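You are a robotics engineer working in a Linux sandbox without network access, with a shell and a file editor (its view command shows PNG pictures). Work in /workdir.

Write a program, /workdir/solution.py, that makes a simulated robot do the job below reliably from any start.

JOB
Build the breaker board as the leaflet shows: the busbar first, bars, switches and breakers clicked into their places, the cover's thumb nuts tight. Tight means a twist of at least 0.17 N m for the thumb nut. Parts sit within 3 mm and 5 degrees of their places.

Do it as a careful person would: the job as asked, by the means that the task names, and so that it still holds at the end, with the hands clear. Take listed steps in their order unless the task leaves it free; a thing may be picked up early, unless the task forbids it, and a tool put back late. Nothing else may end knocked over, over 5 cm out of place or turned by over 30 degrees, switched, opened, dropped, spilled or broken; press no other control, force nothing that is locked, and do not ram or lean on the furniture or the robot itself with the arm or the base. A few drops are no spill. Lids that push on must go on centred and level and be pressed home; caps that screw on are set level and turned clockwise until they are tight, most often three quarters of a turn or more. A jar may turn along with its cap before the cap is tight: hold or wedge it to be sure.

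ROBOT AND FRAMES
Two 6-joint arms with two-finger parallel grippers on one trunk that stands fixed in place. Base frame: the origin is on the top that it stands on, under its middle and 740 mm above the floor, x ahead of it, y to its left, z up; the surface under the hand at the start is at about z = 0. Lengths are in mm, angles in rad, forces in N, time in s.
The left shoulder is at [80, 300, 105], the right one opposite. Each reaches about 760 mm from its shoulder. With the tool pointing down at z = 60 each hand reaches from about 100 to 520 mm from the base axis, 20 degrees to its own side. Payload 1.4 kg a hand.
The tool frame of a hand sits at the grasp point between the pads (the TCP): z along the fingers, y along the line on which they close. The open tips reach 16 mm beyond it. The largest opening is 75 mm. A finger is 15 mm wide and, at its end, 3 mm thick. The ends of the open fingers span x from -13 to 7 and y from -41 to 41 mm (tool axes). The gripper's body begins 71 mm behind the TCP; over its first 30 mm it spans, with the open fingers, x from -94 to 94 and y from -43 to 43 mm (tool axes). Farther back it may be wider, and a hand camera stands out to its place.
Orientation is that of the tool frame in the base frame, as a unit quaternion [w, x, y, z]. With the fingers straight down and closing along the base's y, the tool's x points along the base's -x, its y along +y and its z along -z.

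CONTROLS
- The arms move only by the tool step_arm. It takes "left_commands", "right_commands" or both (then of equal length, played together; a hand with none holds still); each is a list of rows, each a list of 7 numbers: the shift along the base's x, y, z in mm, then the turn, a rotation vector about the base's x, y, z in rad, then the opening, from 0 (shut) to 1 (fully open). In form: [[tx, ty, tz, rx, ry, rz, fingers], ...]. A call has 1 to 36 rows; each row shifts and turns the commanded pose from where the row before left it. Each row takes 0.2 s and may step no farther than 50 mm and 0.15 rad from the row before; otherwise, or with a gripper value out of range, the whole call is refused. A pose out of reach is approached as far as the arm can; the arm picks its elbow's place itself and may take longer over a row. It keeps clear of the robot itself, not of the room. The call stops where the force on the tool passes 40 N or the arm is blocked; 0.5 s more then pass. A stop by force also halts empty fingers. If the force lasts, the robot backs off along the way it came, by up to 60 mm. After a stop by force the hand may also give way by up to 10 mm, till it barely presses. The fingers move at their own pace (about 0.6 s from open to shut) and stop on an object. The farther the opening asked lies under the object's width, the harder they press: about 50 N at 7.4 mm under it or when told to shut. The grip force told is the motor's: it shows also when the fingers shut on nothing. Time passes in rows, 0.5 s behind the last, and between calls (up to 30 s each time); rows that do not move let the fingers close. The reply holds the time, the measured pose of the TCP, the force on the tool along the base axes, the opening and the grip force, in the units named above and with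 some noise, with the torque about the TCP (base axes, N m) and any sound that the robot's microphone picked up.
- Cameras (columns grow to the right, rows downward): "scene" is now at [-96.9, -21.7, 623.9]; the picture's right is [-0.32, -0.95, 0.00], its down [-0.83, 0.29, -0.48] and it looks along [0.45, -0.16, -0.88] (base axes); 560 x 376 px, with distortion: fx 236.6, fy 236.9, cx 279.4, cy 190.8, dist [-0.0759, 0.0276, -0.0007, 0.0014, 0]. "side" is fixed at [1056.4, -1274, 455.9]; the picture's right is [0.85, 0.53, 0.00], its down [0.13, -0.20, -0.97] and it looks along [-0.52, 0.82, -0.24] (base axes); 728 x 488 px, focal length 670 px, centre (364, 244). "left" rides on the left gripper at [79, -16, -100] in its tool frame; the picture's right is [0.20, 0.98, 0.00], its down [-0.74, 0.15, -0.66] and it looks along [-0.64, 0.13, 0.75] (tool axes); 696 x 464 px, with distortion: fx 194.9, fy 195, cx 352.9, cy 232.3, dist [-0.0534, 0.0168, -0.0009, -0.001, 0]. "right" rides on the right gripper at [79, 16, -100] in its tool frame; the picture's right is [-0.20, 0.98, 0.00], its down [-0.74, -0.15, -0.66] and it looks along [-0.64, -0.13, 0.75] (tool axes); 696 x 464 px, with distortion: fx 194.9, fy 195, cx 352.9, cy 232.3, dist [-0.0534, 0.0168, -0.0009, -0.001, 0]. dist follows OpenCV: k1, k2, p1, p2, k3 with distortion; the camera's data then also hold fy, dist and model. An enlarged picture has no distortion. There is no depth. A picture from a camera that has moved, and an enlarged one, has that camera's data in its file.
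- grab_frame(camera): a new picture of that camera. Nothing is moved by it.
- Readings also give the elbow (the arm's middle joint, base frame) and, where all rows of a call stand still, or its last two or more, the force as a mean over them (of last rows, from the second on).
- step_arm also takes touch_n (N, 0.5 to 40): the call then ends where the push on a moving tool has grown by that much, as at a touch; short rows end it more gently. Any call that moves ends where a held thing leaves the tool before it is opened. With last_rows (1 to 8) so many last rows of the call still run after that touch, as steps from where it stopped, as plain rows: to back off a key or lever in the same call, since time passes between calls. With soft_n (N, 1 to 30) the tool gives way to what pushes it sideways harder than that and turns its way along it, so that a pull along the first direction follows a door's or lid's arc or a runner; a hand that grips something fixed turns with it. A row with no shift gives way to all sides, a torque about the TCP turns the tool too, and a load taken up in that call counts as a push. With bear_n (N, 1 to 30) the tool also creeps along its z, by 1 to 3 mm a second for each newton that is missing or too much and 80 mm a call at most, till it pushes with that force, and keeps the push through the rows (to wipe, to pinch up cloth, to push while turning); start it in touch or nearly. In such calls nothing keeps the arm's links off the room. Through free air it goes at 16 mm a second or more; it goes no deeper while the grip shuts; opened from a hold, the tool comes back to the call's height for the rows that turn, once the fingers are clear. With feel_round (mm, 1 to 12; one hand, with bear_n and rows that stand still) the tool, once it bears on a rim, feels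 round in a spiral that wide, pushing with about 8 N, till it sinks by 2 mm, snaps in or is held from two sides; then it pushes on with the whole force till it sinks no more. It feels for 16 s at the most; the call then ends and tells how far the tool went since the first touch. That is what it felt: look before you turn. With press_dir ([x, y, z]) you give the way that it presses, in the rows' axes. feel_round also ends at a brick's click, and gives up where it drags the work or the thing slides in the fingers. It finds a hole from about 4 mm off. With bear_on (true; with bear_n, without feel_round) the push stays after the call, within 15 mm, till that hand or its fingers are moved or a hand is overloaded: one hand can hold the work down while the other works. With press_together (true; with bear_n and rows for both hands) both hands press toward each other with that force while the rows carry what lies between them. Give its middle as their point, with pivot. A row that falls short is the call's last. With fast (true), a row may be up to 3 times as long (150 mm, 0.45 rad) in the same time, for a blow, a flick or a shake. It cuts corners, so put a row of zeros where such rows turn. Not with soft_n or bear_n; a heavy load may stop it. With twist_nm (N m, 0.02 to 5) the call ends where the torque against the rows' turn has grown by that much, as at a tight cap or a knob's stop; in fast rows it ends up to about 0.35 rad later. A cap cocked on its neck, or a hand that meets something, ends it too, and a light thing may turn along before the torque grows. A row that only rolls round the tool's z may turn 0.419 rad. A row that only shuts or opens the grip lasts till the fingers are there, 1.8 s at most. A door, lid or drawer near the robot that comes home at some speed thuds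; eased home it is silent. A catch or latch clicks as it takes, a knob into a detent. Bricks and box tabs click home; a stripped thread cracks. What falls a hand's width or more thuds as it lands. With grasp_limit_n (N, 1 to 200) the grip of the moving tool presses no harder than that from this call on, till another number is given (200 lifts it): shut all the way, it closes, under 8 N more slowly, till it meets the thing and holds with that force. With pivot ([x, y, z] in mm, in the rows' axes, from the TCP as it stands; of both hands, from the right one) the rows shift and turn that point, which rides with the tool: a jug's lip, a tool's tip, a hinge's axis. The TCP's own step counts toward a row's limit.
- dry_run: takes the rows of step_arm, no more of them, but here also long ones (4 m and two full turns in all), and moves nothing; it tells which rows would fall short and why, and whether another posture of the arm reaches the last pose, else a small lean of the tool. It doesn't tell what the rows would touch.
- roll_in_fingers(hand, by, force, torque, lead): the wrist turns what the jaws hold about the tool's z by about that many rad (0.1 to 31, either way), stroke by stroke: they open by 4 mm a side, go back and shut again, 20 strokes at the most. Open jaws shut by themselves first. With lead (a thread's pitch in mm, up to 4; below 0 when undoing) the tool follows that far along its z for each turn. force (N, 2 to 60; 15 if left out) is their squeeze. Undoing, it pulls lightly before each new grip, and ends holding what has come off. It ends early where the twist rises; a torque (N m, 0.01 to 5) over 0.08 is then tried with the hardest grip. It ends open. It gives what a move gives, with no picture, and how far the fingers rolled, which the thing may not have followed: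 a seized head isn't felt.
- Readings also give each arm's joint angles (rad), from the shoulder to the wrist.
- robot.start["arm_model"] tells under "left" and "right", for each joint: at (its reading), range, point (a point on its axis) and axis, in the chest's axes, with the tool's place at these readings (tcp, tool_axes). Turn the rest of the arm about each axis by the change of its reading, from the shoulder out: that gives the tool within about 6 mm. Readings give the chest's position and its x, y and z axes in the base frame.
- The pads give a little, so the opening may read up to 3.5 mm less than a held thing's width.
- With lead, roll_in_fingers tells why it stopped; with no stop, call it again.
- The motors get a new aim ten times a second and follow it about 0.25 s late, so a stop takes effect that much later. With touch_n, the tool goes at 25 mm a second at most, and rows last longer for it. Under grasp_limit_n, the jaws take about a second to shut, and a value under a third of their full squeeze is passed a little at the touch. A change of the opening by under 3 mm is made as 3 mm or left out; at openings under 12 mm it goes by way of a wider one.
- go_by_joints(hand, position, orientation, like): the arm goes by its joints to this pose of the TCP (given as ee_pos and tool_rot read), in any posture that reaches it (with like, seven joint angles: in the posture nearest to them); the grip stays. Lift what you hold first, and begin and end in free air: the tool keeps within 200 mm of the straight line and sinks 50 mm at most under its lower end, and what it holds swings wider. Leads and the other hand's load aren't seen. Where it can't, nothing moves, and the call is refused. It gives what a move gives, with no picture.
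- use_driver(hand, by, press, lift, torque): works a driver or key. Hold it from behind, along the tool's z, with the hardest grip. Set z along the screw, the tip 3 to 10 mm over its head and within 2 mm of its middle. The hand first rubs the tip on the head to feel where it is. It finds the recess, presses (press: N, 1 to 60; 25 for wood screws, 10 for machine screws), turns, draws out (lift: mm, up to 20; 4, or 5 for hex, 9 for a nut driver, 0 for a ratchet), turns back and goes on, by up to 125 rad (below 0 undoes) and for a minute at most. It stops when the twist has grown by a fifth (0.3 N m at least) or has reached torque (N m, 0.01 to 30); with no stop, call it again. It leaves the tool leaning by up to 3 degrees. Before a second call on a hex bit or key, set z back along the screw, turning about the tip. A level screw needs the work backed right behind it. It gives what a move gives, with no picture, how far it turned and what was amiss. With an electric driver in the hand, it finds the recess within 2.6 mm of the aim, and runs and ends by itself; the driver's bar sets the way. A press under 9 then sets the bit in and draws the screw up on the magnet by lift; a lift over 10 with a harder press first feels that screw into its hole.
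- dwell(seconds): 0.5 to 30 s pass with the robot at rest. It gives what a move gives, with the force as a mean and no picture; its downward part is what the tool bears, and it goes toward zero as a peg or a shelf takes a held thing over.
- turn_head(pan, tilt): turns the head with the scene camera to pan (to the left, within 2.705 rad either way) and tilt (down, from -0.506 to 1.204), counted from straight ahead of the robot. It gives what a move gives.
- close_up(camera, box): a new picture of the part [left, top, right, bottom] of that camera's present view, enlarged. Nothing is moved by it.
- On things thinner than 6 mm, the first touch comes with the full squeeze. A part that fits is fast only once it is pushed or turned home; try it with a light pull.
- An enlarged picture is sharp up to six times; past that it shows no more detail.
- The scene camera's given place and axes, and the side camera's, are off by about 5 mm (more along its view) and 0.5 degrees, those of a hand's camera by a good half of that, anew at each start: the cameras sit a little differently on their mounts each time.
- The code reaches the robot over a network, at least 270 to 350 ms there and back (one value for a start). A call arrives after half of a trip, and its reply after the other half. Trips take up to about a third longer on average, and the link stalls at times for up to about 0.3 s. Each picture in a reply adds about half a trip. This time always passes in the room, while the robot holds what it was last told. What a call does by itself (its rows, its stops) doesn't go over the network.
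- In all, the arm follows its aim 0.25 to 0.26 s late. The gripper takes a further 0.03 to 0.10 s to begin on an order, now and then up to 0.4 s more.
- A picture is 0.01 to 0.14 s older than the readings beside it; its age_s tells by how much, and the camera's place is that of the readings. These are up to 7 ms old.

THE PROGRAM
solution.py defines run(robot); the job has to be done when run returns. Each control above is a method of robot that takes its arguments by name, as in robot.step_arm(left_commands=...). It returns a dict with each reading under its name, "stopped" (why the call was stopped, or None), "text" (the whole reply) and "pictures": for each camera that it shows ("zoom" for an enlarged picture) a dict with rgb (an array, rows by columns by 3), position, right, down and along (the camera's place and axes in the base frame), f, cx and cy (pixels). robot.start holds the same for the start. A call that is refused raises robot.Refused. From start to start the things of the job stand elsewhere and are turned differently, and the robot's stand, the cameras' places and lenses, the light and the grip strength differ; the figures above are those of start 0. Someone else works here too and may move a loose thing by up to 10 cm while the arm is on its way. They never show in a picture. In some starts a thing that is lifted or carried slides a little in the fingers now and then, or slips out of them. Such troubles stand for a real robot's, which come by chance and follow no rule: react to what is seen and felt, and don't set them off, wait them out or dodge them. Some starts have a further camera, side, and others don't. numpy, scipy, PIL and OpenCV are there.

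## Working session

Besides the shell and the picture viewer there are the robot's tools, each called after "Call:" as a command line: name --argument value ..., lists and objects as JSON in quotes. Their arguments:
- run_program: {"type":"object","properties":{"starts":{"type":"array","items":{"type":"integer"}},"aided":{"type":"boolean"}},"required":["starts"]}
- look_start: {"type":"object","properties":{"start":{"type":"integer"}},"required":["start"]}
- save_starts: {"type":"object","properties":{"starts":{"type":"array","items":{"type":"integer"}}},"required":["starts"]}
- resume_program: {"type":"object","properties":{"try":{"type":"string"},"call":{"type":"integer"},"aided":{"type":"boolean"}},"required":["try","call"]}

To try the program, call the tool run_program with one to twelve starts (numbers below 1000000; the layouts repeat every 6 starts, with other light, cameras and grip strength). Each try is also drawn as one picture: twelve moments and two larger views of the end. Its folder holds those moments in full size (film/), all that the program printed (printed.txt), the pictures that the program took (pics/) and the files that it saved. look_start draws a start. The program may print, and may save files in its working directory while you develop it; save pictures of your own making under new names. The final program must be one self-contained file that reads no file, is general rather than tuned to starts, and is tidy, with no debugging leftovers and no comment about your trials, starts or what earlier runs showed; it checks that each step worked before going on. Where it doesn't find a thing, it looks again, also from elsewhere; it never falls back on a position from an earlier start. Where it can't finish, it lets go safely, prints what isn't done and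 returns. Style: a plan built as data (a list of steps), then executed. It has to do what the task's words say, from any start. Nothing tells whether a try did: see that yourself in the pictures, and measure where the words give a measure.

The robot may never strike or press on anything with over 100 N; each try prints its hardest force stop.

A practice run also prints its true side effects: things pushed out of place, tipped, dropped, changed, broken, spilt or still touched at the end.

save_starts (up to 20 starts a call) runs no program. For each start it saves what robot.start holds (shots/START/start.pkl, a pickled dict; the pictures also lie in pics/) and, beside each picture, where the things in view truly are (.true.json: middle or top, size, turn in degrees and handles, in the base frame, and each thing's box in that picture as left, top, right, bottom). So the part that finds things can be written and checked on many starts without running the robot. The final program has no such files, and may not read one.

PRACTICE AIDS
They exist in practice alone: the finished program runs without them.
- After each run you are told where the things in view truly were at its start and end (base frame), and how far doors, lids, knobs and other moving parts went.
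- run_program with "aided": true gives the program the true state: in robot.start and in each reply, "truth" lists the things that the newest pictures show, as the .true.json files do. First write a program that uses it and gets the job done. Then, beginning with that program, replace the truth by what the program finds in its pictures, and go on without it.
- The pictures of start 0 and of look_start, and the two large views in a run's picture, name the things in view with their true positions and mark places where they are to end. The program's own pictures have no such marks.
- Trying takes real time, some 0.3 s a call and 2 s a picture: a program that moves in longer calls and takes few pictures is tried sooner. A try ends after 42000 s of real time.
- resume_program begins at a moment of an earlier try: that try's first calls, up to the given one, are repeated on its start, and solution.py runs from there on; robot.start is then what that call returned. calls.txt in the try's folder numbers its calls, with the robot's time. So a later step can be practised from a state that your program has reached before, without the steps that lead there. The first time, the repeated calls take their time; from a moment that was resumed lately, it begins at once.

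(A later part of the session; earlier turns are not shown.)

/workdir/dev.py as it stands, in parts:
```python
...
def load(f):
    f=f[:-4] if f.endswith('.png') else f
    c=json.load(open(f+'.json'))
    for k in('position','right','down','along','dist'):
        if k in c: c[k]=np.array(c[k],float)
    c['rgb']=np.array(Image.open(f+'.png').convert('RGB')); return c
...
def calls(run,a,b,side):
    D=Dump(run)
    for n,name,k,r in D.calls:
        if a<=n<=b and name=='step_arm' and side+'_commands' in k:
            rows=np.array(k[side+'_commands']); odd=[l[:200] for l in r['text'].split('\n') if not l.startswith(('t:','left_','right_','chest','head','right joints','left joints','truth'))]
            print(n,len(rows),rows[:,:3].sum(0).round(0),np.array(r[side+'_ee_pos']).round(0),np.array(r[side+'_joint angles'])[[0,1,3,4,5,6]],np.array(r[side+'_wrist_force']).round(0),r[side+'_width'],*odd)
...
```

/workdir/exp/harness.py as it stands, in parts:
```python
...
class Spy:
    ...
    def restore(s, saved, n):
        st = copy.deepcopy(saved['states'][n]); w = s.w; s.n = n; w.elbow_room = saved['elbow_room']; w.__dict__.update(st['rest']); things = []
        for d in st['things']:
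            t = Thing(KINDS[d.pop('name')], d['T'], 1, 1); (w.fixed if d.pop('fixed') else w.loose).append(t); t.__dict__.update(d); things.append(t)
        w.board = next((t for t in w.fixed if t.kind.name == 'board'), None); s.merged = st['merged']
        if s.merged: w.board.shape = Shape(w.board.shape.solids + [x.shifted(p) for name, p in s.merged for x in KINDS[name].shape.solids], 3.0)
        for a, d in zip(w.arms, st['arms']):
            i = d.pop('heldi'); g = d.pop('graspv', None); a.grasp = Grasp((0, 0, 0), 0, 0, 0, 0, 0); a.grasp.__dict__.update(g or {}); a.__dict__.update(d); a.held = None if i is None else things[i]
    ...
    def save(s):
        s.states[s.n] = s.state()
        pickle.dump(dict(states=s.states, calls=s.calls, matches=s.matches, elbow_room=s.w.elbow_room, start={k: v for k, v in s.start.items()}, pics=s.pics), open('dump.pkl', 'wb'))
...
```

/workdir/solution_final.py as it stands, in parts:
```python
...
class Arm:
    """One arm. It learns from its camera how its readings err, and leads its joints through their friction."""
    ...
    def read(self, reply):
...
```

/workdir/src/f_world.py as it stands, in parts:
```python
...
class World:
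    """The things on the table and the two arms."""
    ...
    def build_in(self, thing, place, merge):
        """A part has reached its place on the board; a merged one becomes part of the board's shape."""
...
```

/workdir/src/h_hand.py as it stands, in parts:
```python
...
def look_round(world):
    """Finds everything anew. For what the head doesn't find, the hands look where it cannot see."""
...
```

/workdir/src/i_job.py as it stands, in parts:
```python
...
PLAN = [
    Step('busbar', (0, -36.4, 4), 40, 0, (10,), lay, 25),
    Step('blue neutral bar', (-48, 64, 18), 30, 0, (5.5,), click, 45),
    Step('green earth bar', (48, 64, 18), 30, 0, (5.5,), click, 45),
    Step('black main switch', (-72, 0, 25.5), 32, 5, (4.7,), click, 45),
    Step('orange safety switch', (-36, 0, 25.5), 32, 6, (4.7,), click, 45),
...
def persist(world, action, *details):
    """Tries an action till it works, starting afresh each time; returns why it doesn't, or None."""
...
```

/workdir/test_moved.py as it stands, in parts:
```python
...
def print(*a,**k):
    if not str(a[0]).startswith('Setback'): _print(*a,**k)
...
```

View /workdir/runs/055_start303/film.png

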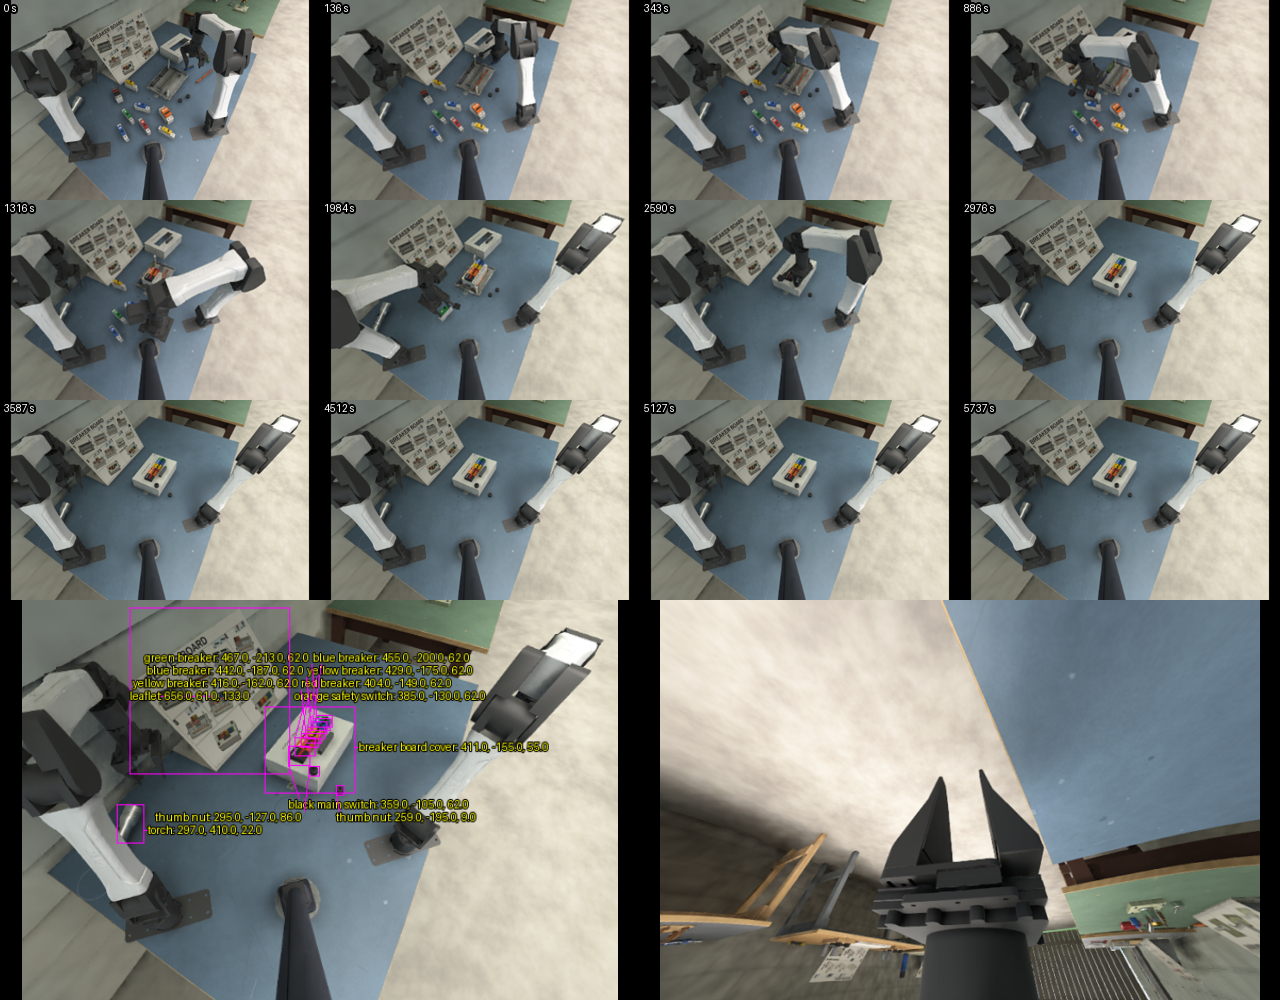

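```bash
cd /workdir && cat mk exp/harness.py exp/nutcurve.py; grep -n "turn_head" runs/055_start303/calls.txt | awk '{printf "%s@%s ", $1, $2}'
```

```text
#!/bin/bash
# ./mk [extra files]: dev build.  ./mk final: tidy build
cd /workdir; S="src/a_geom.py src/b_shape.py src/c_models.py src/cc_kinds.py src/d_view.py src/dd_find.py src/e_arm.py src/f_world.py src/g_plan.py src/h_hand.py src/i_job.py"
if [ "$1" = final ]; then cat $S | grep -v '#DBG' > solution.py; else cat $S exp/harness.py "$@" > solution.py; fi
python3 -m py_compile solution.py


# ================================================================ dev harness
import pickle, copy, glob, traceback, time, os
np.set_printoptions(precision=1, suppress=True, linewidth=200)
SPY = None
def d6(A, B):
    D = inv(A) @ B; return np.r_[D[:3, 3], np.degrees(rotvec_of(D[:3, :3]))].round(1)
def log(*a):
    print(f'[{SPY.n}]', *a, file=SPY.file, flush=True)
    if a[0] in ('TROUBLE',):
        print(f'[{SPY.n}]', *a); SPY.troubles += 1
        if SPY.troubles >= MAX_TROUBLES: raise SystemExit
def describe(o):
    G = o.grasp.T; return f'{o.arm.side} cost {o.cost:.1f} tip {apply(G,(0,0,16)).round()} tilt {np.degrees(np.arccos(-G[2,2])):.0f} lean {np.degrees(o.grasp.lean):.0f} w {o.grasp.width:.0f}'
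def checkpoint(step): log('STEP', PLAN.index(step), step.part, f't={SPY.t:.0f}')
class Spy:
    def __init__(s, robot):
        s.r = robot; s.start = robot.start; s.Refused = robot.Refused; s.n = 0; s.w = None; s.states = {}; s.calls = []; s.matches = []; s.merged = []; s.t = 0; s.pics = 0; s.troubles = 0; s.seen = set()
        s.file = open('log.txt', 'w')
    def state(s):
        w = s.w; things = w.fixed + w.loose
        return copy.deepcopy(dict(arms=[{a: b for a, b in x.__dict__.items() if a not in ('robot', 'chain', 'held', 'grasp')} | {'graspv': x.grasp and x.grasp.__dict__} | {'heldi': things.index(x.held) if x.held in things else None} for x in w.arms],
            things=[{a: b for a, b in t.__dict__.items() if a not in ('kind', 'shape')} | {'name': t.kind.name, 'fixed': t in w.fixed} for t in things], merged=s.merged,
            rest={a: b for a, b in w.__dict__.items() if a not in ('robot', 'arms', 'stand', 'board', 'fixed', 'loose', 'elbow_room')}))
    def restore(s, saved, n):
        st = copy.deepcopy(saved['states'][n]); w = s.w; s.n = n; w.elbow_room = saved['elbow_room']; w.__dict__.update(st['rest']); things = []
        for d in st['things']:
            t = Thing(KINDS[d.pop('name')], d['T'], 1, 1); (w.fixed if d.pop('fixed') else w.loose).append(t); t.__dict__.update(d); things.append(t)
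        w.board = next((t for t in w.fixed if t.kind.name == 'board'), None); s.merged = st['merged']
        if s.merged: w.board.shape = Shape(w.board.shape.solids + [x.shifted(p) for name, p in s.merged for x in KINDS[name].shape.solids], 3.0)
        for a, d in zip(w.arms, st['arms']):
            i = d.pop('heldi'); g = d.pop('graspv', None); a.grasp = Grasp((0, 0, 0), 0, 0, 0, 0, 0); a.grasp.__dict__.update(g or {}); a.__dict__.update(d); a.held = None if i is None else things[i]
    def __getattr__(s, name):
        def f(**k):
            if s.w: s.states[s.n] = s.state()
            try: r = getattr(s.r, name)(**k)
            except s.r.Refused as e:
                log('REFUSED', name, e); raise
            s.n += 1; s.t = r.get('t', s.t)
            for p in r.get('pictures', {}).values(): s.pics += 1; p['tag'] = s.pics
            s.calls.append((s.n, name, k, {a: b for a, b in r.items() if a != 'pictures'}))
            for u in r.get('truth') or []:
                key = (u['name'], tuple(np.round(u['centre'])), round(u['yaw']))
                if key not in s.seen: s.seen.add(key); log('      truth', u['name'], u['centre'], u['yaw'], {k: v for k, v in u.items() if k not in ('name', 'centre', 'yaw', 'box', 'size', 'handles')} or '')
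            if r.get('stopped') or r.get('heard') or name in ('roll_in_fingers',):
                log('   !', name, r.get('stopped'), [l for l in r['text'].split('\n') if not l.startswith(('t:', 'left_', 'right_', 'chest', 'head', 'right joints', 'left joints', 'truth'))])
            return r
        return f
    def save(s):
        s.states[s.n] = s.state()
        pickle.dump(dict(states=s.states, calls=s.calls, matches=s.matches, elbow_room=s.w.elbow_room, start={k: v for k, v in s.start.items()}, pics=s.pics), open('dump.pkl', 'wb'))
_build_in, _match, _view_init = World.build_in, World.match, View.__init__
def build_in(w, thing, place, merge):
    if merge: SPY.merged.append((thing.kind.name, place))
    _build_in(w, thing, place, merge)
def match(w, views, thing, cov, *a, **k):
    prior = thing.T; fit = _match(w, views, thing, cov, *a, **k)
    SPY.matches.append(dict(n=SPY.n, name=thing.kind.name, views=[(v.tag, v.T) for v in views], prior=prior, cov=cov, fit=fit and (fit.T, fit.score), merged=list(SPY.merged),
        others=[(t.kind.name, t.T) for t in w.fixed + w.loose if t is not thing], arms=[(x.side, x.opening, x.tool()) for x in w.arms]))
    return fit
def view_init(v, picture, T=None): _view_init(v, picture, T); v.tag = picture.get('tag')
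World.build_in, World.match, View.__init__ = build_in, match, view_init
RESUME, RESUMES, MAX_TROUBLES = None, [], 12
def main(world):
    why = None if RESUME else persist(world, prepare)
    for step in PLAN[max(0, len(world.built) - 1):]:
        why = why or persist(world, carry_out, step)
    persist(world, withdraw)
    print('why', why)
def run(robot):
    global SPY, RESUME
    SPY = Spy(robot); t0 = time.time(); c0 = time.process_time()
    for run_, n_ in RESUMES if robot.start['t'] > 0 else ():
        saved = pickle.load(open(glob.glob(f'/workdir/runs/{run_}*/dump.pkl')[0], 'rb'))
        if any(c[0] == n_ and abs(c[3].get('t', -9) - robot.start['t']) < 0.6 for c in saved['calls']): RESUME = (run_, n_); SPY.start = saved['start']; break
    SPY.w = w = World(SPY, [step.part for step in PLAN])
    if RESUME: SPY.restore(saved, RESUME[1])
    try: main(w)
    except SystemExit: pass
    except Exception: traceback.print_exc(); traceback.print_exc(file=SPY.file)
    SPY.save(); print(f'calls {SPY.n} pics {SPY.pics} sim {SPY.t:.0f}s real {time.time()-t0:.0f}s cpu {time.process_time()-c0:.0f}s built {len(PLAN)-sum(w.wanted.values())}')

def nut_truth(arm, seat):
    r = SPY.calls[-1][3]
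    us = [u for u in r.get('truth') or [] if u['name'] == 'thumb nut' and np.linalg.norm(np.array(u['centre'][:2]) - seat[:2, 3]) < 40]
    return us[0]['yaw'] if us else float('nan')
def screw2(world, arm, seat, force, snaps):
    ok = screw(world, arm, seat, force, snaps)
    y0 = nut_truth(arm, seat)
    arm.squeeze(NUT_WIDTH + 18); arm.relax()
    nut = next(t for t in world.loose if t.on_board)
    strokes = [stroke(world, arm, nut, seat, tilt) for tilt in (0, 10, 20, 30)]
    route = next(s for s in strokes if len(s) >= max(map(len, strokes)) - 2)
    here = int(np.argmin([np.abs(q - arm.q).max() for q in route])); mid = 7
    arm.play(arm.lead(route[here:mid + 1] if here <= mid else route[here:mid - 1:-1]))
    arm.settle(arm.tool(route[mid]), np.diag([0.5, 0.5, 0.5, 20, 20, 10]), 3)
    arm.squeeze(0)
    at = lambda s: route[int(s)] + (s - int(s)) * (route[int(s) + 1] - route[int(s)])
    print('NUTCURVE left at', y0, 'after regrip', nut_truth(arm, seat), 'grip', SPY.calls[-1][3][arm.side + '_finger_force'], 'route', len(route))
    for name, ss in (('back', np.arange(mid - 0.5, 0.9, -0.5)), ('forth', np.arange(1.5, len(route) - 1.1, 0.5))):
        out = []
        for s in ss:
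            arm.play(arm.lead([at(s)]), rest=1, free=False)
            r = SPY.calls[-1][3]
            out.append(f"{((y0 - nut_truth(arm, seat) + 180) % 360 - 180):.0f}:{100 * arm.torque[2]:.0f}" + (f"({r.get('heard')})" if r.get('heard') else ''))
        print('  ', name, ' '.join(out))
    arm.relax()
    return ok
PLAN[-2:] = [s._replace(fasten=screw2) for s in PLAN[-2:]]
def main(world):
    why = persist(world, prepare)
    for step in PLAN[-3:]:
        why = why or persist(world, carry_out, step)
    print('why', why)
6:6@10.0 436:436@623.2 453:453@671.9 472:472@718.5 574:574@912.5 928:928@1522.5 1297:1297@2150.4 1427:1427@2325.3 1534:1534@2660.0 1628:1628@2975.4 1713:1713@3280.3 1800:1800@3587.0 1886:1886@3892.1 1978:1978@4205.9 2065:2065@4511.4 2154:2154@4820.9 2241:2241@5127.0 2327:2327@5431.8 
```

```bash
cd /workdir && cat src/dd_find.py src/cc_kinds.py
```

```text
# ---------------------------------------------------------------- finding things on the table

def table_grid(low, high, step, z=0.0):
    x, y = np.meshgrid(*(np.arange(a, b, step) for a, b in zip(low, high)))
    return np.stack([x, y, np.full(x.shape, z)], -1)


def best_first(fits):
    return sorted((f for f in fits if f.count >= 20), key=lambda f: -f.score)


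def distinct(poses):
    return [T for k, T in enumerate(poses) if all(np.linalg.norm(gap(T, other)[0]) > 1 for other in poses[:k])]


def rays_over(view, shape, T):
    """Rays spread evenly over the part of a view where a body may show, and the colours found there."""
    eye, middle = view.T[:3, 3], apply(T, shape.middle)
    right = unit(np.cross(middle - eye, view.T[:3, 1]))
    across = np.array([right, unit(np.cross(middle - eye, right))]) * shape.radius
    points = middle + table_grid((-1, -1), (1, 1), 0.025).reshape(-1, 3)[:, :2] @ across
    pixels = view.project(points)
    rays = (points - eye) / np.linalg.norm(points - eye, axis=1, keepdims=True)
    inside = view.inside(pixels)
    return rays[inside], view.sample(pixels[None])[0][inside]


def presence(view, shape, T, others):
    """From 0 to 1, whether enough of a body is in sight, and looks more like it than like the table."""
    rays, found = rays_over(view, shape, T)
    _, colour, _, owner = cast([(shape, T), *others], view.T[:3, 3], rays)
    whole, seen = (cast([(shape, T)], view.T[:3, 3], rays)[3] == 0).sum(), (owner == 0).sum()
    alike = (colour_gap(found, colour) < colour_gap(found, vec(*TABLE))) & (owner == 0)
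    return min(1.0, alike.sum() / (0.55 * seen + 3)) * min(1.0, seen / (0.7 * whole + 1))


def discord(view, shape, poses, others):
    """For each of a body's poses, the share of the picture thereabouts that would look otherwise than it does."""
    eye = view.T[:3, 3]
    points = np.vstack([apply(T, shape.skin[::len(shape.skin) // 500 + 1]) for T in poses])
    points = points[view.inside(view.project(points))]
    if not len(points):
        return np.zeros(len(poses))
    found, rays = view.sample(view.project(points)[None])[0], points - eye
    rays /= np.linalg.norm(rays, axis=1, keepdims=True)
    expected = (cast([(shape, T), *others], eye, rays)[1] for T in poses)
    return vec(*(np.minimum(1, colour_gap(found, colours) / 0.35 ** 2).mean() for colours in expected))


def way_round(view, shape, T, others):
    """Near 1 if a nearly symmetric body looks as it should at the pose T, near -1 if it is turned half round."""
    rays, found = rays_over(view, shape, T)
    this, other = (cast([(shape, P), *others], view.T[:3, 3], rays) for P in (T, T @ turn(0, 0, math.pi)))
    seen = (this[3] == 0) | (other[3] == 0)
    if seen.sum() < 50 or ((this[3] == 0) & (other[3] == 0)).sum() < 0.88 * seen.sum():
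        return 0.0
    this, other, found = (np.log(colours[seen] + 25) for colours in (this[1], other[1], found))
    found -= (this + other) / 2
    found -= np.median(found, axis=0)
    return float(2 * (found * (this - other)).sum() / (((this - other) ** 2).sum() + 1))


def bare_table(view, places):
    """Which places show the table's tint in an evened view, in light or in shade."""
    pixels = view.project(places)
    return (tint_gap(view.sample(pixels), vec(*TABLE)) < 0.13 ** 2) & view.inside(pixels)


def table_outline(view, area):
    """A function that tells how far points lie inside the largest stretch of bare table."""
    places = table_grid(*area, 10)
    _, labels, stats, _ = cv2.connectedComponentsWithStats(cv2.medianBlur(bare_table(view, places).astype(np.uint8), 3))
    sides = ConvexHull(places[labels == 1 + stats[1:, cv2.CC_STAT_AREA].argmax()][:, :2]).equations
    return lambda points: -(points[..., :2] @ sides[:, :2].T + sides[:, 2]).max(-1)


def seeds(view, sign, height, area, others, count):
    """Places at this height over the table where a patch of the sign's colour stands out."""
    step = max(2.0, sign.size / 8)
    places = table_grid(*area, step, height)
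    pixels = view.project(places)
    liking = (likeness(view.sample(pixels), sign.colour) * view.inside(pixels)).astype(np.float32)
    liking *= table_outline(view, area)(places) > 35 - sign.size
    lit = liking > 0.05
    rays = places[lit] - view.T[:3, 3]
    reach = cast(others, view.T[:3, 3], rays / np.linalg.norm(rays, axis=1, keepdims=True))[0]
    liking[lit] *= reach > np.linalg.norm(rays, axis=1) + 12
    inner, outer = (cv2.GaussianBlur(liking, (0, 0), k * sign.size / step, borderType=cv2.BORDER_CONSTANT)
                    for k in (1, 2))
    merit = inner - outer
    peaks = np.flatnonzero((merit == cv2.dilate(merit, np.ones((7, 7)))) & (merit > max(0.15 * merit.max(), 0.005)))
    return places.reshape(-1, 3)[peaks[np.argsort(-merit.flat[peaks])[:count]]]


def spot(view, kind, rest, area, others, count=5):
    """The best fit of the kind, in one of its rests, at each likely place of an evened view; the best first."""
    shape, sign, fits = kind.shape, kind.signs[0 if rest is kind.rests[0] else -1], []
    cov, patch = doubt((30, 30, 0.5), (0.3, 0.3, 8)), apply(rest, sign.middle)
    yaws = np.arange(0, math.tau / (kind.folds if abs(rest[2, 2]) > 0.5 else 1) - 0.1, math.radians(10))
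    for seed in seeds(view, sign, patch[2], area, others, count):
        pixel = max(shape.radius / 35, np.linalg.norm(seed - view.T[:3, 3]) / view.focal[0])
        slide = int(max(8, min(1.2 * sign.size / pixel, 24)))
        near = view.towards(seed, pixel, int(1.6 * shape.radius / pixel) + slide + 10)
        poses = [flat_pose(*seed[:2], yaw) @ shift(-patch[0], -patch[1], 0) @ rest for yaw in yaws]
        rough = [fit_pose([near], shape, T, cov, others, reaches=(5, 3), most=300).T
                 for T in search(near, shape, poses, cov, slide, others, 4)]
        polish = lambda T: fit_pose([view], shape, T, cov, others, reaches=(7, 4, 3), most=500)
        fine = best_first(map(polish, rough))
        if fine and kind.folds == 1:
            both = best_first([fine[0], polish(fine[0].T @ turn(0, 0, math.pi))])
            fine = sorted(both, key=lambda f: -f.score - 0.2 * way_round(view, shape, f.T, others))
        for fit in fine[:1]:
            fit = polish(polish(fit.T).T)
            fit.score *= presence(view, shape, fit.T, others)
            if all(separation(shape, fit.T, *other, 0) > -6 for other in others):
                fits.append(fit)
    inside = table_outline(view, area)
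    return best_first(fit for fit in fits if inside(apply(fit.T, shape.skin)).max() > 15)


# ---------------------------------------------------------------- kinds of things and ways to hold them

UP = vec(0, 0, 1)
FINGERS_DOWN = np.diag([-1.0, 1.0, -1.0])
ON_SIDE = turn(math.pi / 2, 0, 0)
TOPPLE = 0.25                                       # how far a small part may be tipped when it is let go, rad


class Grasp:
    """The tool's pose in a thing's frame, from the place of the fingertips and three angles in degrees.

    The tilt is about the line on which the jaws close; a lean sets the jaws askew to the faces.
    All are given for the thing turned as in 'lying'.
    """

    def __init__(self, tip, width, yaw, tilt, lean, cost, lying=np.eye(4)):
        yaw_, tilt_, lean_ = np.radians((yaw, tilt, lean))
        R = rot((0, 0, yaw_)) @ rot((lean_, 0, 0)) @ rot((0, -tilt_, 0)) @ FINGERS_DOWN
        self.T = inv(lying) @ pose(R, tip) @ shift(0, 0, -FINGERTIP)
        self.width, self.lean, self.cost = width, lean_, cost

    def suits(self, T):
        """Whether the hand stays above the table with the thing at the pose T."""
        tool = T @ self.T
        return height_of(fingers_shape(round(self.width)), tool) > 0.5 and height_of(palm_shape('right'), tool) > 6


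def grasps(tips, width, tilts, yaws=(0,), leans=(0,), cost=0.0, lying=np.eye(4)):
    """All combinations; the first tilt is the best one."""
    return [Grasp(tip, width, yaw, tilt, lean, cost + abs(tilt - tilts[0]) / 4 + abs(lean) / 2, lying)
            for tip in tips for yaw in yaws for tilt in tilts for lean in leans]


Sign = collections.namedtuple('Sign', 'colour middle size')


class Kind:
    """A kind of thing.

    signs: patches of a telling colour; the first serves when it stands upright, the last when it has fallen over.
    least: the least scores of a true match, as the head and as a hand sees it.
    folds: how many turns about its z leave it the same.
    fitting: the grasps with which it can be put into its place; moving: more that serve to shift it or stand it up.
    falls: the quarter turns about its x and y after which it can lie on the table.
    period: the distance at which a pattern on it repeats along x.
    pushing: where the fingertips go to press it home when it stands in its place.
    """

    def __init__(self, name, shape, signs, least, folds=1, fitting=(), moving=(), falls=(), period=0.0, pushing=None):
        self.name, self.shape, self.signs, self.folds = name, shape, signs, folds
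        self.least_afar, self.least_near = least
        self.period, self.pushing = period, pushing
        self.fitting, self.moving = fitting, [*fitting, *moving]
        self.twins = [turn(0, 0, k * math.tau / folds) for k in range(folds)]
        self.rests = [np.eye(4)] + [self.on_table(turn(x * math.pi / 2, y * math.pi / 2, 0)) for x, y in falls]

    def on_table(self, T):
        return moved(T, -np.r_[apply(T, self.shape.middle)[:2], height_of(self.shape, T)])

    def landings(self, rest):
        """The poses from which it settles into a rest; a low thing leaves the hand no room to roll it all the way."""
        angles = (TOPPLE, -TOPPLE) if self.shape.high[2] < 25 else ()
        return [rest] + [self.on_table(turn(angle, 0, 0) @ rest) for angle in angles]

    def levelled(self, T):
        """The pose nearest to T in which it rests on the table."""
        rest = max((rest @ twin for rest in self.rests for twin in self.twins), key=lambda R: R[2, :3] @ T[2, :3])
        frame = T @ inv(rest)
        return flat_pose(*frame[:2, 3], yaw_of(frame)) @ rest


def module_kind(name, colour, slots):
    half, tilts = slots * PITCH / 2 - 0.3, (6, 0, 13, 20, 28, -8, 36, 44)
    top = Sign(PAINT['red'], (0, -8, 71), 9) if colour == 'black' else Sign(PAINT[colour], (0, 0, 60), 14)
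    off_neighbour = lambda tilt: max(-1.5, 9.5 - half + 16 * math.tan(math.radians(tilt)))
    fitting = [Grasp((off_neighbour(tilt), 0, 50), 44.8, 0, tilt, 0, abs(tilt - 4) / 4)
               for tilt in (4, -3, 10, 15, 20, 28) if off_neighbour(tilt) < 5.5]
    moving = grasps([(0, 0, 46)], 2 * half, tilts + (52, -44), (90, -90), cost=1)
    moving += grasps([(0, 0, 30)], 2 * half, (80, 92, 68, -80, -92), (90, -90), cost=6)
    for yaw, way in ((0, 1), (180, -1)):
        moving += grasps([(-1.5 * way, 0, 50)], 44.8, tilts, (yaw,), cost=0.5)
        moving += grasps([(2.5 * way, 0, 55)], 44.8, (58, 62, 75, 88, 100, 112), (yaw,), cost=6)
        moving += grasps([(-2.5 * way, 0, 57)], 44.8, (-53, -47, -70, -82, -94), (yaw,), cost=6)
        for side in (1, -1):
            moving += grasps([(23 * side, 35 * way, -2.5)], 46, (4, 14, 26, 38), (90 * way,), cost=8,
                             lying=turn(0, side * math.pi / 2, 0))
    return Kind(name, module_shape(colour, slots), [top, Sign(WHITE, (0, 0, 24), 26)], (0.45, 0.2), 1, fitting, moving,
                [(0, 1), (0, -1), (1, 0), (-1, 0)], pushing=Grasp((0, 0, 46), 58, 0, 4, 0, 0))


def bar_kind(name, colour, seen_as):
    """Lying on its side, it is stood up by the ends of its brass."""
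    tilts = (12, 6, 18, 24, 30, 0, 36, 42)
    moving = grasps([(-3, 0, 5), (-26, 0, 5), (22, 0, 5)], 12, tilts, cost=1)
    moving += grasps([(-3, 0, 7), (-26, 0, 7)], 12, tilts, leans=(-12, 12, -22, 22), cost=2)
    moving += grasps([(-3, -10, -2), (-24, -10, -2)], 19.5, tilts, (0, 180), cost=6, lying=ON_SIDE)
    moving += grasps([(-3, -10, -0.5)], 19.5, tilts, (0, 180), (-12, 12), cost=6, lying=ON_SIDE)
    moving += grasps([(0, -20, -2.4)], 69.5, (40,), (90,), cost=2, lying=ON_SIDE)
    moving += grasps([(0, -16.8, -1.9)], 69.5, (-30,), (-90,), lying=ON_SIDE)
    return Kind(name, bar_shape(colour), [Sign(seen_as, (0, 0, 7), 18)], (0.06, 0.2), 2,
                grasps([(-3, 0, 5)], 12, tilts[:4]), moving, [(1, 0)], SCREW_PITCH, Grasp((0, 0, 19), 0, 0, 10, 0, 0))


def busbar_kind():
    tilts = (10, 4, 16, 22, 28, 34, 40)
    return Kind('busbar', busbar_shape(), [Sign((150, 80, 45), (0, 0, 10), 35)], (0.2, 0.2), 2,
                grasps([(-3, 0, 4)], 7, tilts[:4]),
                grasps([(-3, 0, 4), (-45, 0, 4), (40, 0, 4)], 7, tilts, cost=1)
                + grasps([(-3, 0, 6), (-45, 0, 6)], 7, tilts, leans=(-12, 12), cost=2), period=PITCH)


def cover_kind():
    tilts = (18, 24, 30, 36, 42, 48, 54, 60)
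    return Kind('cover', cover_shape(), [Sign(WHITE, (0, 0, 50), 65)], (0.5, 0.33), 1,
                grasps([(-3, -47.5, 67.5)], 14, tilts[:3]),
                grasps([(-3, -47.5, 68)], 14, tilts, cost=1) + grasps([(-24, -47.5, 68)], 14, tilts, cost=4)
                + grasps([(3, -47.5, 68)], 14, tilts, (180,), cost=1))


def nut_kind():
    return Kind('thumb nut', nut_shape(), [Sign((40, 42, 48), (0, 0, 11), 9)], (0.52, 0.38), 12,
                grasps([(0, 0, 6)], NUT_WIDTH, (4, 10, 16, 22, 28, 34, 40)))


KINDS = {kind.name: kind for kind in [
    Kind('leaflet', leaflet_shape(), [Sign(WHITE, (0, -55, 80), 100)], (0.35, 0.2)),
    Kind('board', board_shape(), [Sign((135, 135, 135), (0, 0, 12), 60)], (0.25, 0.18)),
    cover_kind(), module_kind('orange safety switch', 'orange', 2), module_kind('black main switch', 'black', 2),
    *(module_kind(colour + ' breaker', colour, 1) for colour in ('red', 'yellow', 'blue', 'green')),
    busbar_kind(), bar_kind('blue neutral bar', 'blue', (40, 75, 140)),
    bar_kind('green earth bar', 'green', (45, 105, 62)), nut_kind()]}
```

```bash
cd /workdir && cat > exp/nutonly.py <<'EOF'

MAX_TROUBLES = 2
_sq = Arm.squeeze
def squeeze(arm, opening):
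    _sq(arm, opening)
    r = SPY.calls[-1][3]
    log('      squeeze', round(opening, 1), '->', arm.opening, 'force', r[arm.side + '_finger_force'])
Arm.squeeze = squeeze
def main(world):
    why = persist(world, prepare)
    for step in PLAN[-3:]:
        why = why or persist(world, carry_out, step)
    print('why', why)
EOF
./mk exp/nutonly.py; grep -n "NUT_WIDTH =" src/*.py; cat lg
```

```text
src/c_models.py:14:NUT_WIDTH = 24.2
#!/usr/bin/env python3
# lg run start from to [pattern to drop]
import sys,re,glob
f=glob.glob(f'/workdir/runs/{sys.argv[1]}_start{sys.argv[2]}/log.txt')[0]; a,b=int(sys.argv[3]),int(sys.argv[4]); drop=sys.argv[5] if len(sys.argv)>5 else 'truth|find'
n=0
for l in open(f):
    m=re.match(r'\[(\d+)\]',l); n=int(m[1]) if m else n
    if a<=n<=b and not re.search(drop,l): print(re.sub(r'\[ ','[',re.sub(r'\s+',' ',l))[:170])
```

Call:
run_program --starts '[303]' --aided true

```text
start 303: the program ran to its end; ended at 67 s after 32 calls; force stops 0; side effects: none; picture: runs/056_start303/film.png
truly, at the start (base frame, mm): comb busbar middle [418.0, -408.0, 10.0], turned -59.0 degrees; breaker board cover middle [700.0, -302.0, 41.0], turned -52.0 degrees; blue neutral bar middle [506.0, -327.0, 10.0], turned -72.0 degrees; green earth bar middle [575.0, -491.0, 10.0], turned -14.0 degrees; black main switch middle [353.0, 155.0, 37.0], turned -73.0 degrees; orange safety switch middle [176.0, -94.0, 37.0], turned -67.0 degrees; red breaker middle [133.0, 23.0, 37.0], turned -64.0 degrees; yellow breaker middle [402.0, 74.0, 37.0], turned -40.0 degrees; yellow breaker middle [84.0, -78.0, 37.0], turned -41.0 degrees; blue breaker middle [240.0, 24.0, 37.0], turned -28.0 degrees; blue breaker middle [120.0, 130.0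, 37.0], turned -67.0 degrees; green breaker middle [202.0, 101.0, 37.0], turned -59.0 degrees; thumb nut middle [259.0, -195.0, 9.0], turned -23.0 degrees; thumb nut middle [280.0, -247.0, 9.0], turned -27.0 degrees; torch middle [297.0, 410.0, 22.0], turned -25.0 degrees; leaflet middle [656.0, 61.0, 133.0], turned -46.0 degrees
truly, at the end (base frame, mm): comb busbar middle [418.0, -408.0, 10.0], turned -59.0 degrees; breaker board cover middle [700.0, -302.0, 41.0], turned -52.0 degrees; blue neutral bar middle [506.0, -327.0, 10.0], turned -72.0 degrees; green earth bar middle [575.0, -491.0, 10.0], turned -14.0 degrees; black main switch middle [353.0, 155.0, 37.0], turned -73.0 degrees; orange safety switch middle [176.0, -94.0, 37.0], turned -67.0 degrees; red breaker middle [133.0, 23.0, 37.0], turned -64.0 degrees; yellow breaker middle [402.0, 74.0, 37.0], turned -40.0 degrees; yellow breaker middle [84.0, -78.0, 37.0], turned -41.0 degrees; blue breaker middle [240.0, 24.0, 37.0], turned -28.0 degrees; blue breaker middle [120.0, 130.0, 37.0], turned -67.0 degrees; green breaker middle [202.0, 101.0, 37.0], turned -59.0 degrees; thumb nut middle [259.0, -195.0, 9.0], turned -23.0 degrees; thumb nut middle [280.0, -247.0, 9.0], turned -27.0 degrees; torch middle [297.0, 410.0, 22.0], turned -25.0 degrees; leaflet middle [656.0, 61.0, 133.0], turned -46.0 degrees
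[18] TROUBLE the cover cannot be grasped
Setback: the cover cannot be grasped.
[32] TROUBLE the cover cannot be grasped
calls 32 pics 25 sim 62s real 95s cpu 48s built 0
```

```bash
cd /workdir && ls runs/055_start303/pics | wc -l; ls runs/055_start303/pics | grep scene | tr '\n' ' '; sed -n '1420,1432p' runs/055_start303/calls.txt; cat mont.py | head -20
```

```text
1434
000_scene.json 000_scene.png 008_scene.json 008_scene.png 1361_scene.json 1361_scene.png 1492_scene.json 1492_scene.png 1601_scene.json 1601_scene.png 1697_scene.json 1697_scene.png 1783_scene.json 1783_scene.png 1871_scene.json 1871_scene.png 1958_scene.json 1958_scene.png 2051_scene.json 2051_scene.png 2139_scene.json 2139_scene.png 2229_scene.json 2229_scene.png 2317_scene.json 2317_scene.png 2404_scene.json 2404_scene.png 479_scene.json 479_scene.png 497_scene.json 497_scene.png 517_scene.json 517_scene.png 623_scene.json 623_scene.png 986_scene.json 986_scene.png 1420 2309.7 s step_arm
1421 2310.1 s grab_frame
1422 2310.5 s close_up
1423 2313.5 s step_arm
1424 2315.1 s step_arm
1425 2316.9 s step_arm
1426 2324.0 s step_arm
1427 2325.3 s turn_head
1428 2325.7 s grab_frame
1429 2326.2 s close_up
1430 2326.6 s close_up
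1431 2327.1 s close_up
1432 2327.6 s close_up
import sys
from PIL import Image
def mont(files,out,cols=3,scale=1.0):
    ims=[Image.open(f).convert('RGB') if isinstance(f,str) else Image.fromarray(f.clip(0,255).astype("uint8")) for f in files]
    ims=[i.resize((int(i.width*scale),int(i.height*scale)),Image.LANCZOS) for i in ims]
    w=max(i.width for i in ims);h=max(i.height for i in ims)
    m=Image.new('RGB',(w*min(cols,len(ims)),h*((len(ims)+cols-1)//cols)))
    for k,i in enumerate(ims): m.paste(i,(w*(k%cols),h*(k//cols)))
    m.save(out)
if __name__=='__main__':
    mont(sys.argv[4:],sys.argv[1],int(sys.argv[2]),float(sys.argv[3]))
```

```bash
cd /workdir && python3 mont.py /tmp/m.png 2 1 runs/055_start303/pics/1361_scene.png runs/055_start303/pics/1492_scene.png
```

```text
(no output)
```

View /tmp/m.png

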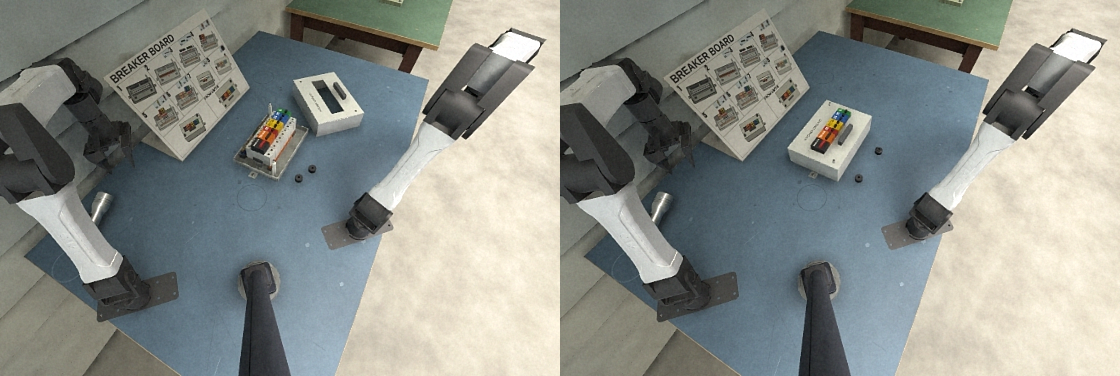

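```bash
cd /workdir && cat > exp/rebuild.py <<'EOF'

# resume a final-build try: FROM = (dev run of the same start, call after prepare), BUILT = steps done
def run(robot):
    global SPY, RESUME
    SPY = Spy(robot); t0 = time.time()
    saved = pickle.load(open(glob.glob(f'/workdir/runs/{FROM[0]}*/dump.pkl')[0], 'rb')); SPY.start = saved['start']; RESUME = FROM
    SPY.w = w = World(SPY, [step.part for step in PLAN]); SPY.restore(saved, FROM[1]); SPY.n = 0
    w.mishaps.clear(); w.blanks.clear()
    for step in PLAN[:BUILT]:
        thing = next(t for t in w.loose if t.kind.name == step.part)
        w.build_in(thing, step.place, step.part.endswith(('switch', 'breaker')))
    w.arms[0].heard['snap'] = sum(1 for s in PLAN[:BUILT] if s.fasten is click)
    for a in w.arms:
        a.read(robot.start); a.lag[:] = 0; a.grip = min(75, a.opening)
    w.handled = set(HANDLED)
    try: main(w)
    except SystemExit: pass
    except Exception: traceback.print_exc(); traceback.print_exc(file=SPY.file)
    SPY.save(); print(f'calls {SPY.n} sim {SPY.t:.0f}s real {time.time()-t0:.0f}s')
HANDLED = ()
_sq = Arm.squeeze
def squeeze(arm, opening):
    _sq(arm, opening)
    r = SPY.calls[-1][3]
    log('      squeeze', round(opening, 1), '->', arm.opening, 'force', r[arm.side + '_finger_force'])
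Arm.squeeze = squeeze
EOF
cat > exp/r303.py <<'EOF'

FROM, BUILT, MAX_TROUBLES = ('056_start303', 18), 12, 1
def main(world):
    look_round(world)
    why = None
    for step in PLAN[BUILT:]:
        why = why or persist(world, carry_out, step)
    print('why', why)
EOF
./mk exp/rebuild.py exp/r303.py
```

```text
(no output)
```

Call:
resume_program --try "055_start303" --call 1426 --aided true

```text
start 303: the program ran to its end; ended at 2640 s after 97 calls; force stops 0; side effects: sb nut1 is still touched; picture: runs/057_start303/film.png
truly, at the start (base frame, mm): comb busbar middle [418.0, -408.0, 10.0], turned -59.0 degrees; breaker board cover middle [700.0, -302.0, 41.0], turned -52.0 degrees; blue neutral bar middle [506.0, -327.0, 10.0], turned -72.0 degrees; green earth bar middle [575.0, -491.0, 10.0], turned -14.0 degrees; black main switch middle [353.0, 155.0, 37.0], turned -73.0 degrees; orange safety switch middle [176.0, -94.0, 37.0], turned -67.0 degrees; red breaker middle [133.0, 23.0, 37.0], turned -64.0 degrees; yellow breaker middle [402.0, 74.0, 37.0], turned -40.0 degrees; yellow breaker middle [84.0, -78.0, 37.0], turned -41.0 degrees; blue breaker middle [240.0, 24.0, 37.0], turned -28.0 degrees; blue breaker middle [120.0, 130.0, 37.0], turned -67.0 degrees; green breaker middle [202.0, 101.0, 37.0], turned -59.0 degrees; thumb nut middle [259.0, -195.0, 9.0], turned -23.0 degrees; thumb nut middle [280.0, -247.0, 9.0], turned -27.0 degrees; torch middle [297.0, 410.0, 22.0], turned -25.0 degrees; leaflet middle [656.0, 61.0, 133.0], turned -46.0 degrees
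truly, at the end (base frame, mm): comb busbar middle [384.0, -181.0, 14.0], turned -45.0 degrees; breaker board cover middle [411.0, -155.0, 55.0], turned -45.0 degrees; blue neutral bar middle [421.0, -76.0, 28.0], turned -45.0 degrees; green earth bar middle [489.0, -144.0, 28.0], turned -45.0 degrees; black main switch middle [359.0, -105.0, 62.0], turned -45.0 degrees; orange safety switch middle [385.0, -130.0, 62.0], turned -45.0 degrees; red breaker middle [404.0, -149.0, 62.0], turned -45.0 degrees; yellow breaker middle [429.0, -175.0, 62.0], turned -45.0 degrees; yellow breaker middle [416.0, -162.0, 62.0], turned -45.0 degrees; blue breaker middle [442.0, -187.0, 62.0], turned -45.0 degrees; blue breaker middle [455.0, -200.0, 62.0], turned -45.0 degrees; green breaker middle [467.0, -213.0, 62.0], turned -45.0 degrees; thumb nut middle [259.0, -195.0, 9.0], turned -23.0 degrees; thumb nut middle [294.0, -127.0, 87.0], turned 89.0 degrees; torch middle [297.0, 410.0, 22.0], turned -25.0 degrees; leaflet middle [656.0, 61.0, 133.0], turned -46.0 degrees
[97] TROUBLE the nut does not get tight
calls 97 sim 2640s real 279s
```

```bash
cd /workdir; ./lg 057 303 30 100 'find|match' | cut -c1-130
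```

```text
[30] truth thumb nut [294.0, -127.0, 103.0] 120.0 {'tilt': 176, 'foot_top_z': [93.0, 113.0]} 
[31] truth thumb nut [295.0, -126.0, 105.0] 119.0 {'tilt': 176, 'foot_top_z': [95.0, 115.0]} 
[31] lined [0. 0.2 15.4 -1.1 0.1 0.3] 
[34] truth thumb nut [293.0, -127.0, 106.0] 119.0 {'tilt': 176, 'foot_top_z': [96.0, 116.0]} 
[34] lined [-0.2 0. 16.8 0.9 -0.3 0. ] 
[35] truth thumb nut [293.0, -127.0, 91.0] 119.0 {'tilt': 176, 'foot_top_z': [81.0, 101.0]} 
[36] truth thumb nut [294.0, -127.0, 88.0] 119.0 {'tilt': 176, 'foot_top_z': [78.0, 98.0]} 
[38] dipped [-0.6 -0.7 -1.2 -2.9 0.5 0.2] [-0.8 0.2 0.6] 
[39] truth thumb nut [294.0, -127.0, 87.0] 119.0 {'tilt': 176, 'foot_top_z': [77.0, 97.0]} 
[39] press 10 [-0.2 0.5 7.8] [0.1 0. -0. ] 
[41] truth thumb nut [294.0, -127.0, 86.0] 119.0 {'tilt': 180, 'foot_top_z': [77.0, 95.0]} 
[41] squeeze 42.2 -> 42.4 force 0.0 
[43] squeeze 21.2 -> 23.8 force 19.1 
[43] grip 23.8 [-0.5 -0.1 24.6] 
[44] truth thumb nut [295.0, -127.0, 86.0] -62.0 {'tilt': 180, 'foot_top_z': [77.0, 95.0]} 
[44] turned 3.2 [0.9 -0.6 0.7] [0. 2. 2.] [0.9 0.3 24. ] 
[45] squeeze 42.2 -> 41.9 force 0.1 
[47] truth thumb nut [294.0, -127.0, 86.0] -63.0 {'tilt': 180, 'foot_top_z': [77.0, 95.0]} 
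[47] squeeze 21.2 -> 23.7 force 15.1 
[47] grip 23.7 [0.2 -0.6 23.7] 
[48] truth thumb nut [294.0, -127.0, 87.0] 115.0 {'tilt': 180, 'foot_top_z': [78.0, 96.0]} 
[48] turned 6.4 [1.6 -0.1 0.7] [3. 3. 3.] [-0.6 0.9 23.6] 
[49] truth thumb nut [294.0, -127.0, 86.0] 114.0 {'tilt': 180, 'foot_top_z': [77.0, 95.0]} 
[49] squeeze 42.2 -> 42.8 force 0.1 
[51] squeeze 21.2 -> 23.7 force 15.5 
[51] grip 23.7 [0.7 -1. 24. ] 
[52] truth thumb nut [295.0, -127.0, 87.0] -68.0 {'tilt': 180, 'foot_top_z': [78.0, 96.0]} 
[52] turned 9.6 [1.1 0.2 0.6] [-1. 1. 3.] [-0.7 1.9 24.5] 
[53] truth thumb nut [294.0, -127.0, 86.0] -67.0 {'tilt': 180, 'foot_top_z': [77.0, 95.0]} 
[53] squeeze 42.2 -> 41.7 force 0.0 
[55] truth thumb nut [294.0, -127.0, 86.0] -66.0 {'tilt': 180, 'foot_top_z': [77.0, 95.0]} 
[55] squeeze 21.2 -> 23.7 force 14.5 
[55] grip 23.7 [0.4 -0.3 23.5] 
[56] truth thumb nut [294.0, -127.0, 88.0] 111.0 {'tilt': 179, 'foot_top_z': [78.0, 97.0]} 
[56] turned 12.8 [1.6 0.1 -0.3] [2. -1. 1.] [-0.3 1.3 24.3] 
[57] truth thumb nut [294.0, -127.0, 86.0] 111.0 {'tilt': 180, 'foot_top_z': [77.0, 95.0]} 
[57] squeeze 42.2 -> 42.8 force 0.1 
[59] squeeze 21.2 -> 23.7 force 14.4 
[59] grip 23.7 [-0.3 -0.1 24.5] 
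[60] truth thumb nut [294.0, -128.0, 87.0] -71.0 {'tilt': 179, 'foot_top_z': [77.0, 96.0]} 
[60] turned 16.0 [0.9 1.5 1.7] [0. 0. 3.] [-0.2 -0.1 24.4] 
[61] truth thumb nut [295.0, -128.0, 86.0] -71.0 {'tilt': 180, 'foot_top_z': [77.0, 95.0]} 
[61] squeeze 42.2 -> 42.8 force 0.0 
[63] truth thumb nut [294.0, -128.0, 86.0] -71.0 {'tilt': 180, 'foot_top_z': [77.0, 95.0]} 
[63] squeeze 21.2 -> 23.6 force 18.6 
[63] grip 23.6 [-0.7 0.2 23.7] 
[64] truth thumb nut [294.0, -127.0, 87.0] 107.0 {'tilt': 179, 'foot_top_z': [77.0, 96.0]} 
[64] turned 19.2 [2.4 1.1 1.1] [-2. 4. 5.] [0.1 -0.3 23.5] 
[65] truth thumb nut [294.0, -127.0, 86.0] 106.0 {'tilt': 180, 'foot_top_z': [77.0, 95.0]} 
[65] squeeze 42.2 -> 42.6 force 0.2 
[67] truth thumb nut [294.0, -127.0, 86.0] 107.0 {'tilt': 180, 'foot_top_z': [77.0, 95.0]} 
[67] squeeze 21.2 -> 23.8 force 17.8 
[67] grip 23.8 [-1.1 0.2 23.2] 
[68] truth thumb nut [295.0, -127.0, 87.0] -75.0 {'tilt': 179, 'foot_top_z': [77.0, 96.0]} 
[68] turned 22.4 [1.1 0.5 0.8] [2. 2. 4.] [0.9 -0.7 23. ] 
[69] truth thumb nut [295.0, -127.0, 86.0] -75.0 {'tilt': 180, 'foot_top_z': [77.0, 95.0]} 
[69] squeeze 42.2 -> 41.9 force 0.1 
[71] truth thumb nut [294.0, -128.0, 86.0] -75.0 {'tilt': 180, 'foot_top_z': [77.0, 95.0]} 
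[71] squeeze 21.2 -> 23.8 force 19.3 
[71] grip 23.8 [0.4 -1.1 23.7] 
[72] truth thumb nut [294.0, -127.0, 87.0] 103.0 {'tilt': 180, 'foot_top_z': [78.0, 96.0]} 
[72] turned 25.6 [1. 1. 0.2] [-2. -1. 5.] [-0.5 1. 23.6] 
[73] truth thumb nut [294.0, -127.0, 86.0] 103.0 {'tilt': 180, 'foot_top_z': [77.0, 95.0]} 
[73] squeeze 42.2 -> 41.9 force 0.0 
[75] truth thumb nut [293.0, -127.0, 86.0] 103.0 {'tilt': 180, 'foot_top_z': [77.0, 95.0]} 
[75] squeeze 21.2 -> 24.0 force 19.3 
[75] grip 24.0 [0.2 -1. 24. ] 
[76] truth thumb nut [295.0, -127.0, 87.0] -79.0 {'tilt': 180, 'foot_top_z': [78.0, 96.0]} 
[76] turned 28.8 [1.2 1.1 0.4] [-3. 1. 3.] [-0.2 1.5 24.4] 
[77] truth thumb nut [295.0, -127.0, 86.0] -80.0 {'tilt': 180, 'foot_top_z': [77.0, 95.0]} 
[77] squeeze 42.2 -> 42.0 force 0.0 
[80] truth thumb nut [294.0, -127.0, 86.0] -80.0 {'tilt': 180, 'foot_top_z': [77.0, 95.0]} 
[80] squeeze 21.2 -> 24.1 force 19.3 
[80] grip 24.1 [-0.8 0.1 23.8] 
[81] truth thumb nut [294.0, -127.0, 87.0] 97.0 {'tilt': 179, 'foot_top_z': [77.0, 96.0]} 
[81] turned 32.0 [2. 1.2 1.1] [1. 0. 3.] [-0.2 -0.2 23.8] 
[82] truth thumb nut [294.0, -127.0, 86.0] 97.0 {'tilt': 180, 'foot_top_z': [77.0, 95.0]} 
[82] squeeze 42.2 -> 42.1 force 0.1 
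[84] truth thumb nut [294.0, -127.0, 86.0] 98.0 {'tilt': 180, 'foot_top_z': [77.0, 95.0]} 
[84] squeeze 21.2 -> 24.1 force 19.1 
[84] grip 24.1 [-0.8 0.3 24. ] 
[85] truth thumb nut [294.0, -127.0, 87.0] -84.0 {'tilt': 179, 'foot_top_z': [77.0, 96.0]} 
[85] turned 35.2 [1.3 1.6 -0.1] [2. 0. 4.] [0.4 -0. 23.9] 
[86] truth thumb nut [294.0, -127.0, 86.0] -84.0 {'tilt': 180, 'foot_top_z': [77.0, 95.0]} 
[86] squeeze 42.2 -> 42.1 force 0.2 
[88] truth thumb nut [294.0, -127.0, 86.0] -85.0 {'tilt': 180, 'foot_top_z': [77.0, 96.0]} 
[88] squeeze 21.2 -> 24.0 force 19.1 
[88] grip 24.0 [-1.1 0.5 23.7] 
[89] truth thumb nut [295.0, -127.0, 87.0] 93.0 {'tilt': 179, 'foot_top_z': [77.0, 96.0]} 
[89] turned 38.4 [0.6 0.2 2.1] [1. 1. 1.] [0.8 -0.3 23.2] 
[90] truth thumb nut [295.0, -127.0, 86.0] 93.0 {'tilt': 180, 'foot_top_z': [77.0, 95.0]} 
[90] squeeze 42.2 -> 42.0 force 0.0 
[92] truth thumb nut [294.0, -127.0, 86.0] 93.0 {'tilt': 180, 'foot_top_z': [77.0, 95.0]} 
[92] squeeze 21.2 -> 24.0 force 18.6 
[92] grip 24.0 [-0.9 0.2 23.5] 
[93] truth thumb nut [295.0, -128.0, 86.0] -89.0 {'tilt': 179, 'foot_top_z': [77.0, 96.0]} 
[93] turned 41.6 [0. 0.9 1.1] [-1. 0. 5.] [0.7 -0.3 23.2] 
[94] squeeze 42.2 -> 42.0 force 0.1 
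[96] truth thumb nut [294.0, -128.0, 87.0] -89.0 {'tilt': 180, 'foot_top_z': [78.0, 96.0]} 
[96] squeeze 21.2 -> 23.8 force 19.8 
[96] grip 23.8 [-0.2 -0.8 23.7] 
[97] truth thumb nut [294.0, -127.0, 87.0] 89.0 {'tilt': 180, 'foot_top_z': [78.0, 96.0]} 
[97] turned 44.8 [1.4 1.2 1. ] [-3. -1. 3.] [-0.1 0.7 23.8] 
[97] TROUBLE the nut does not get tight 
```

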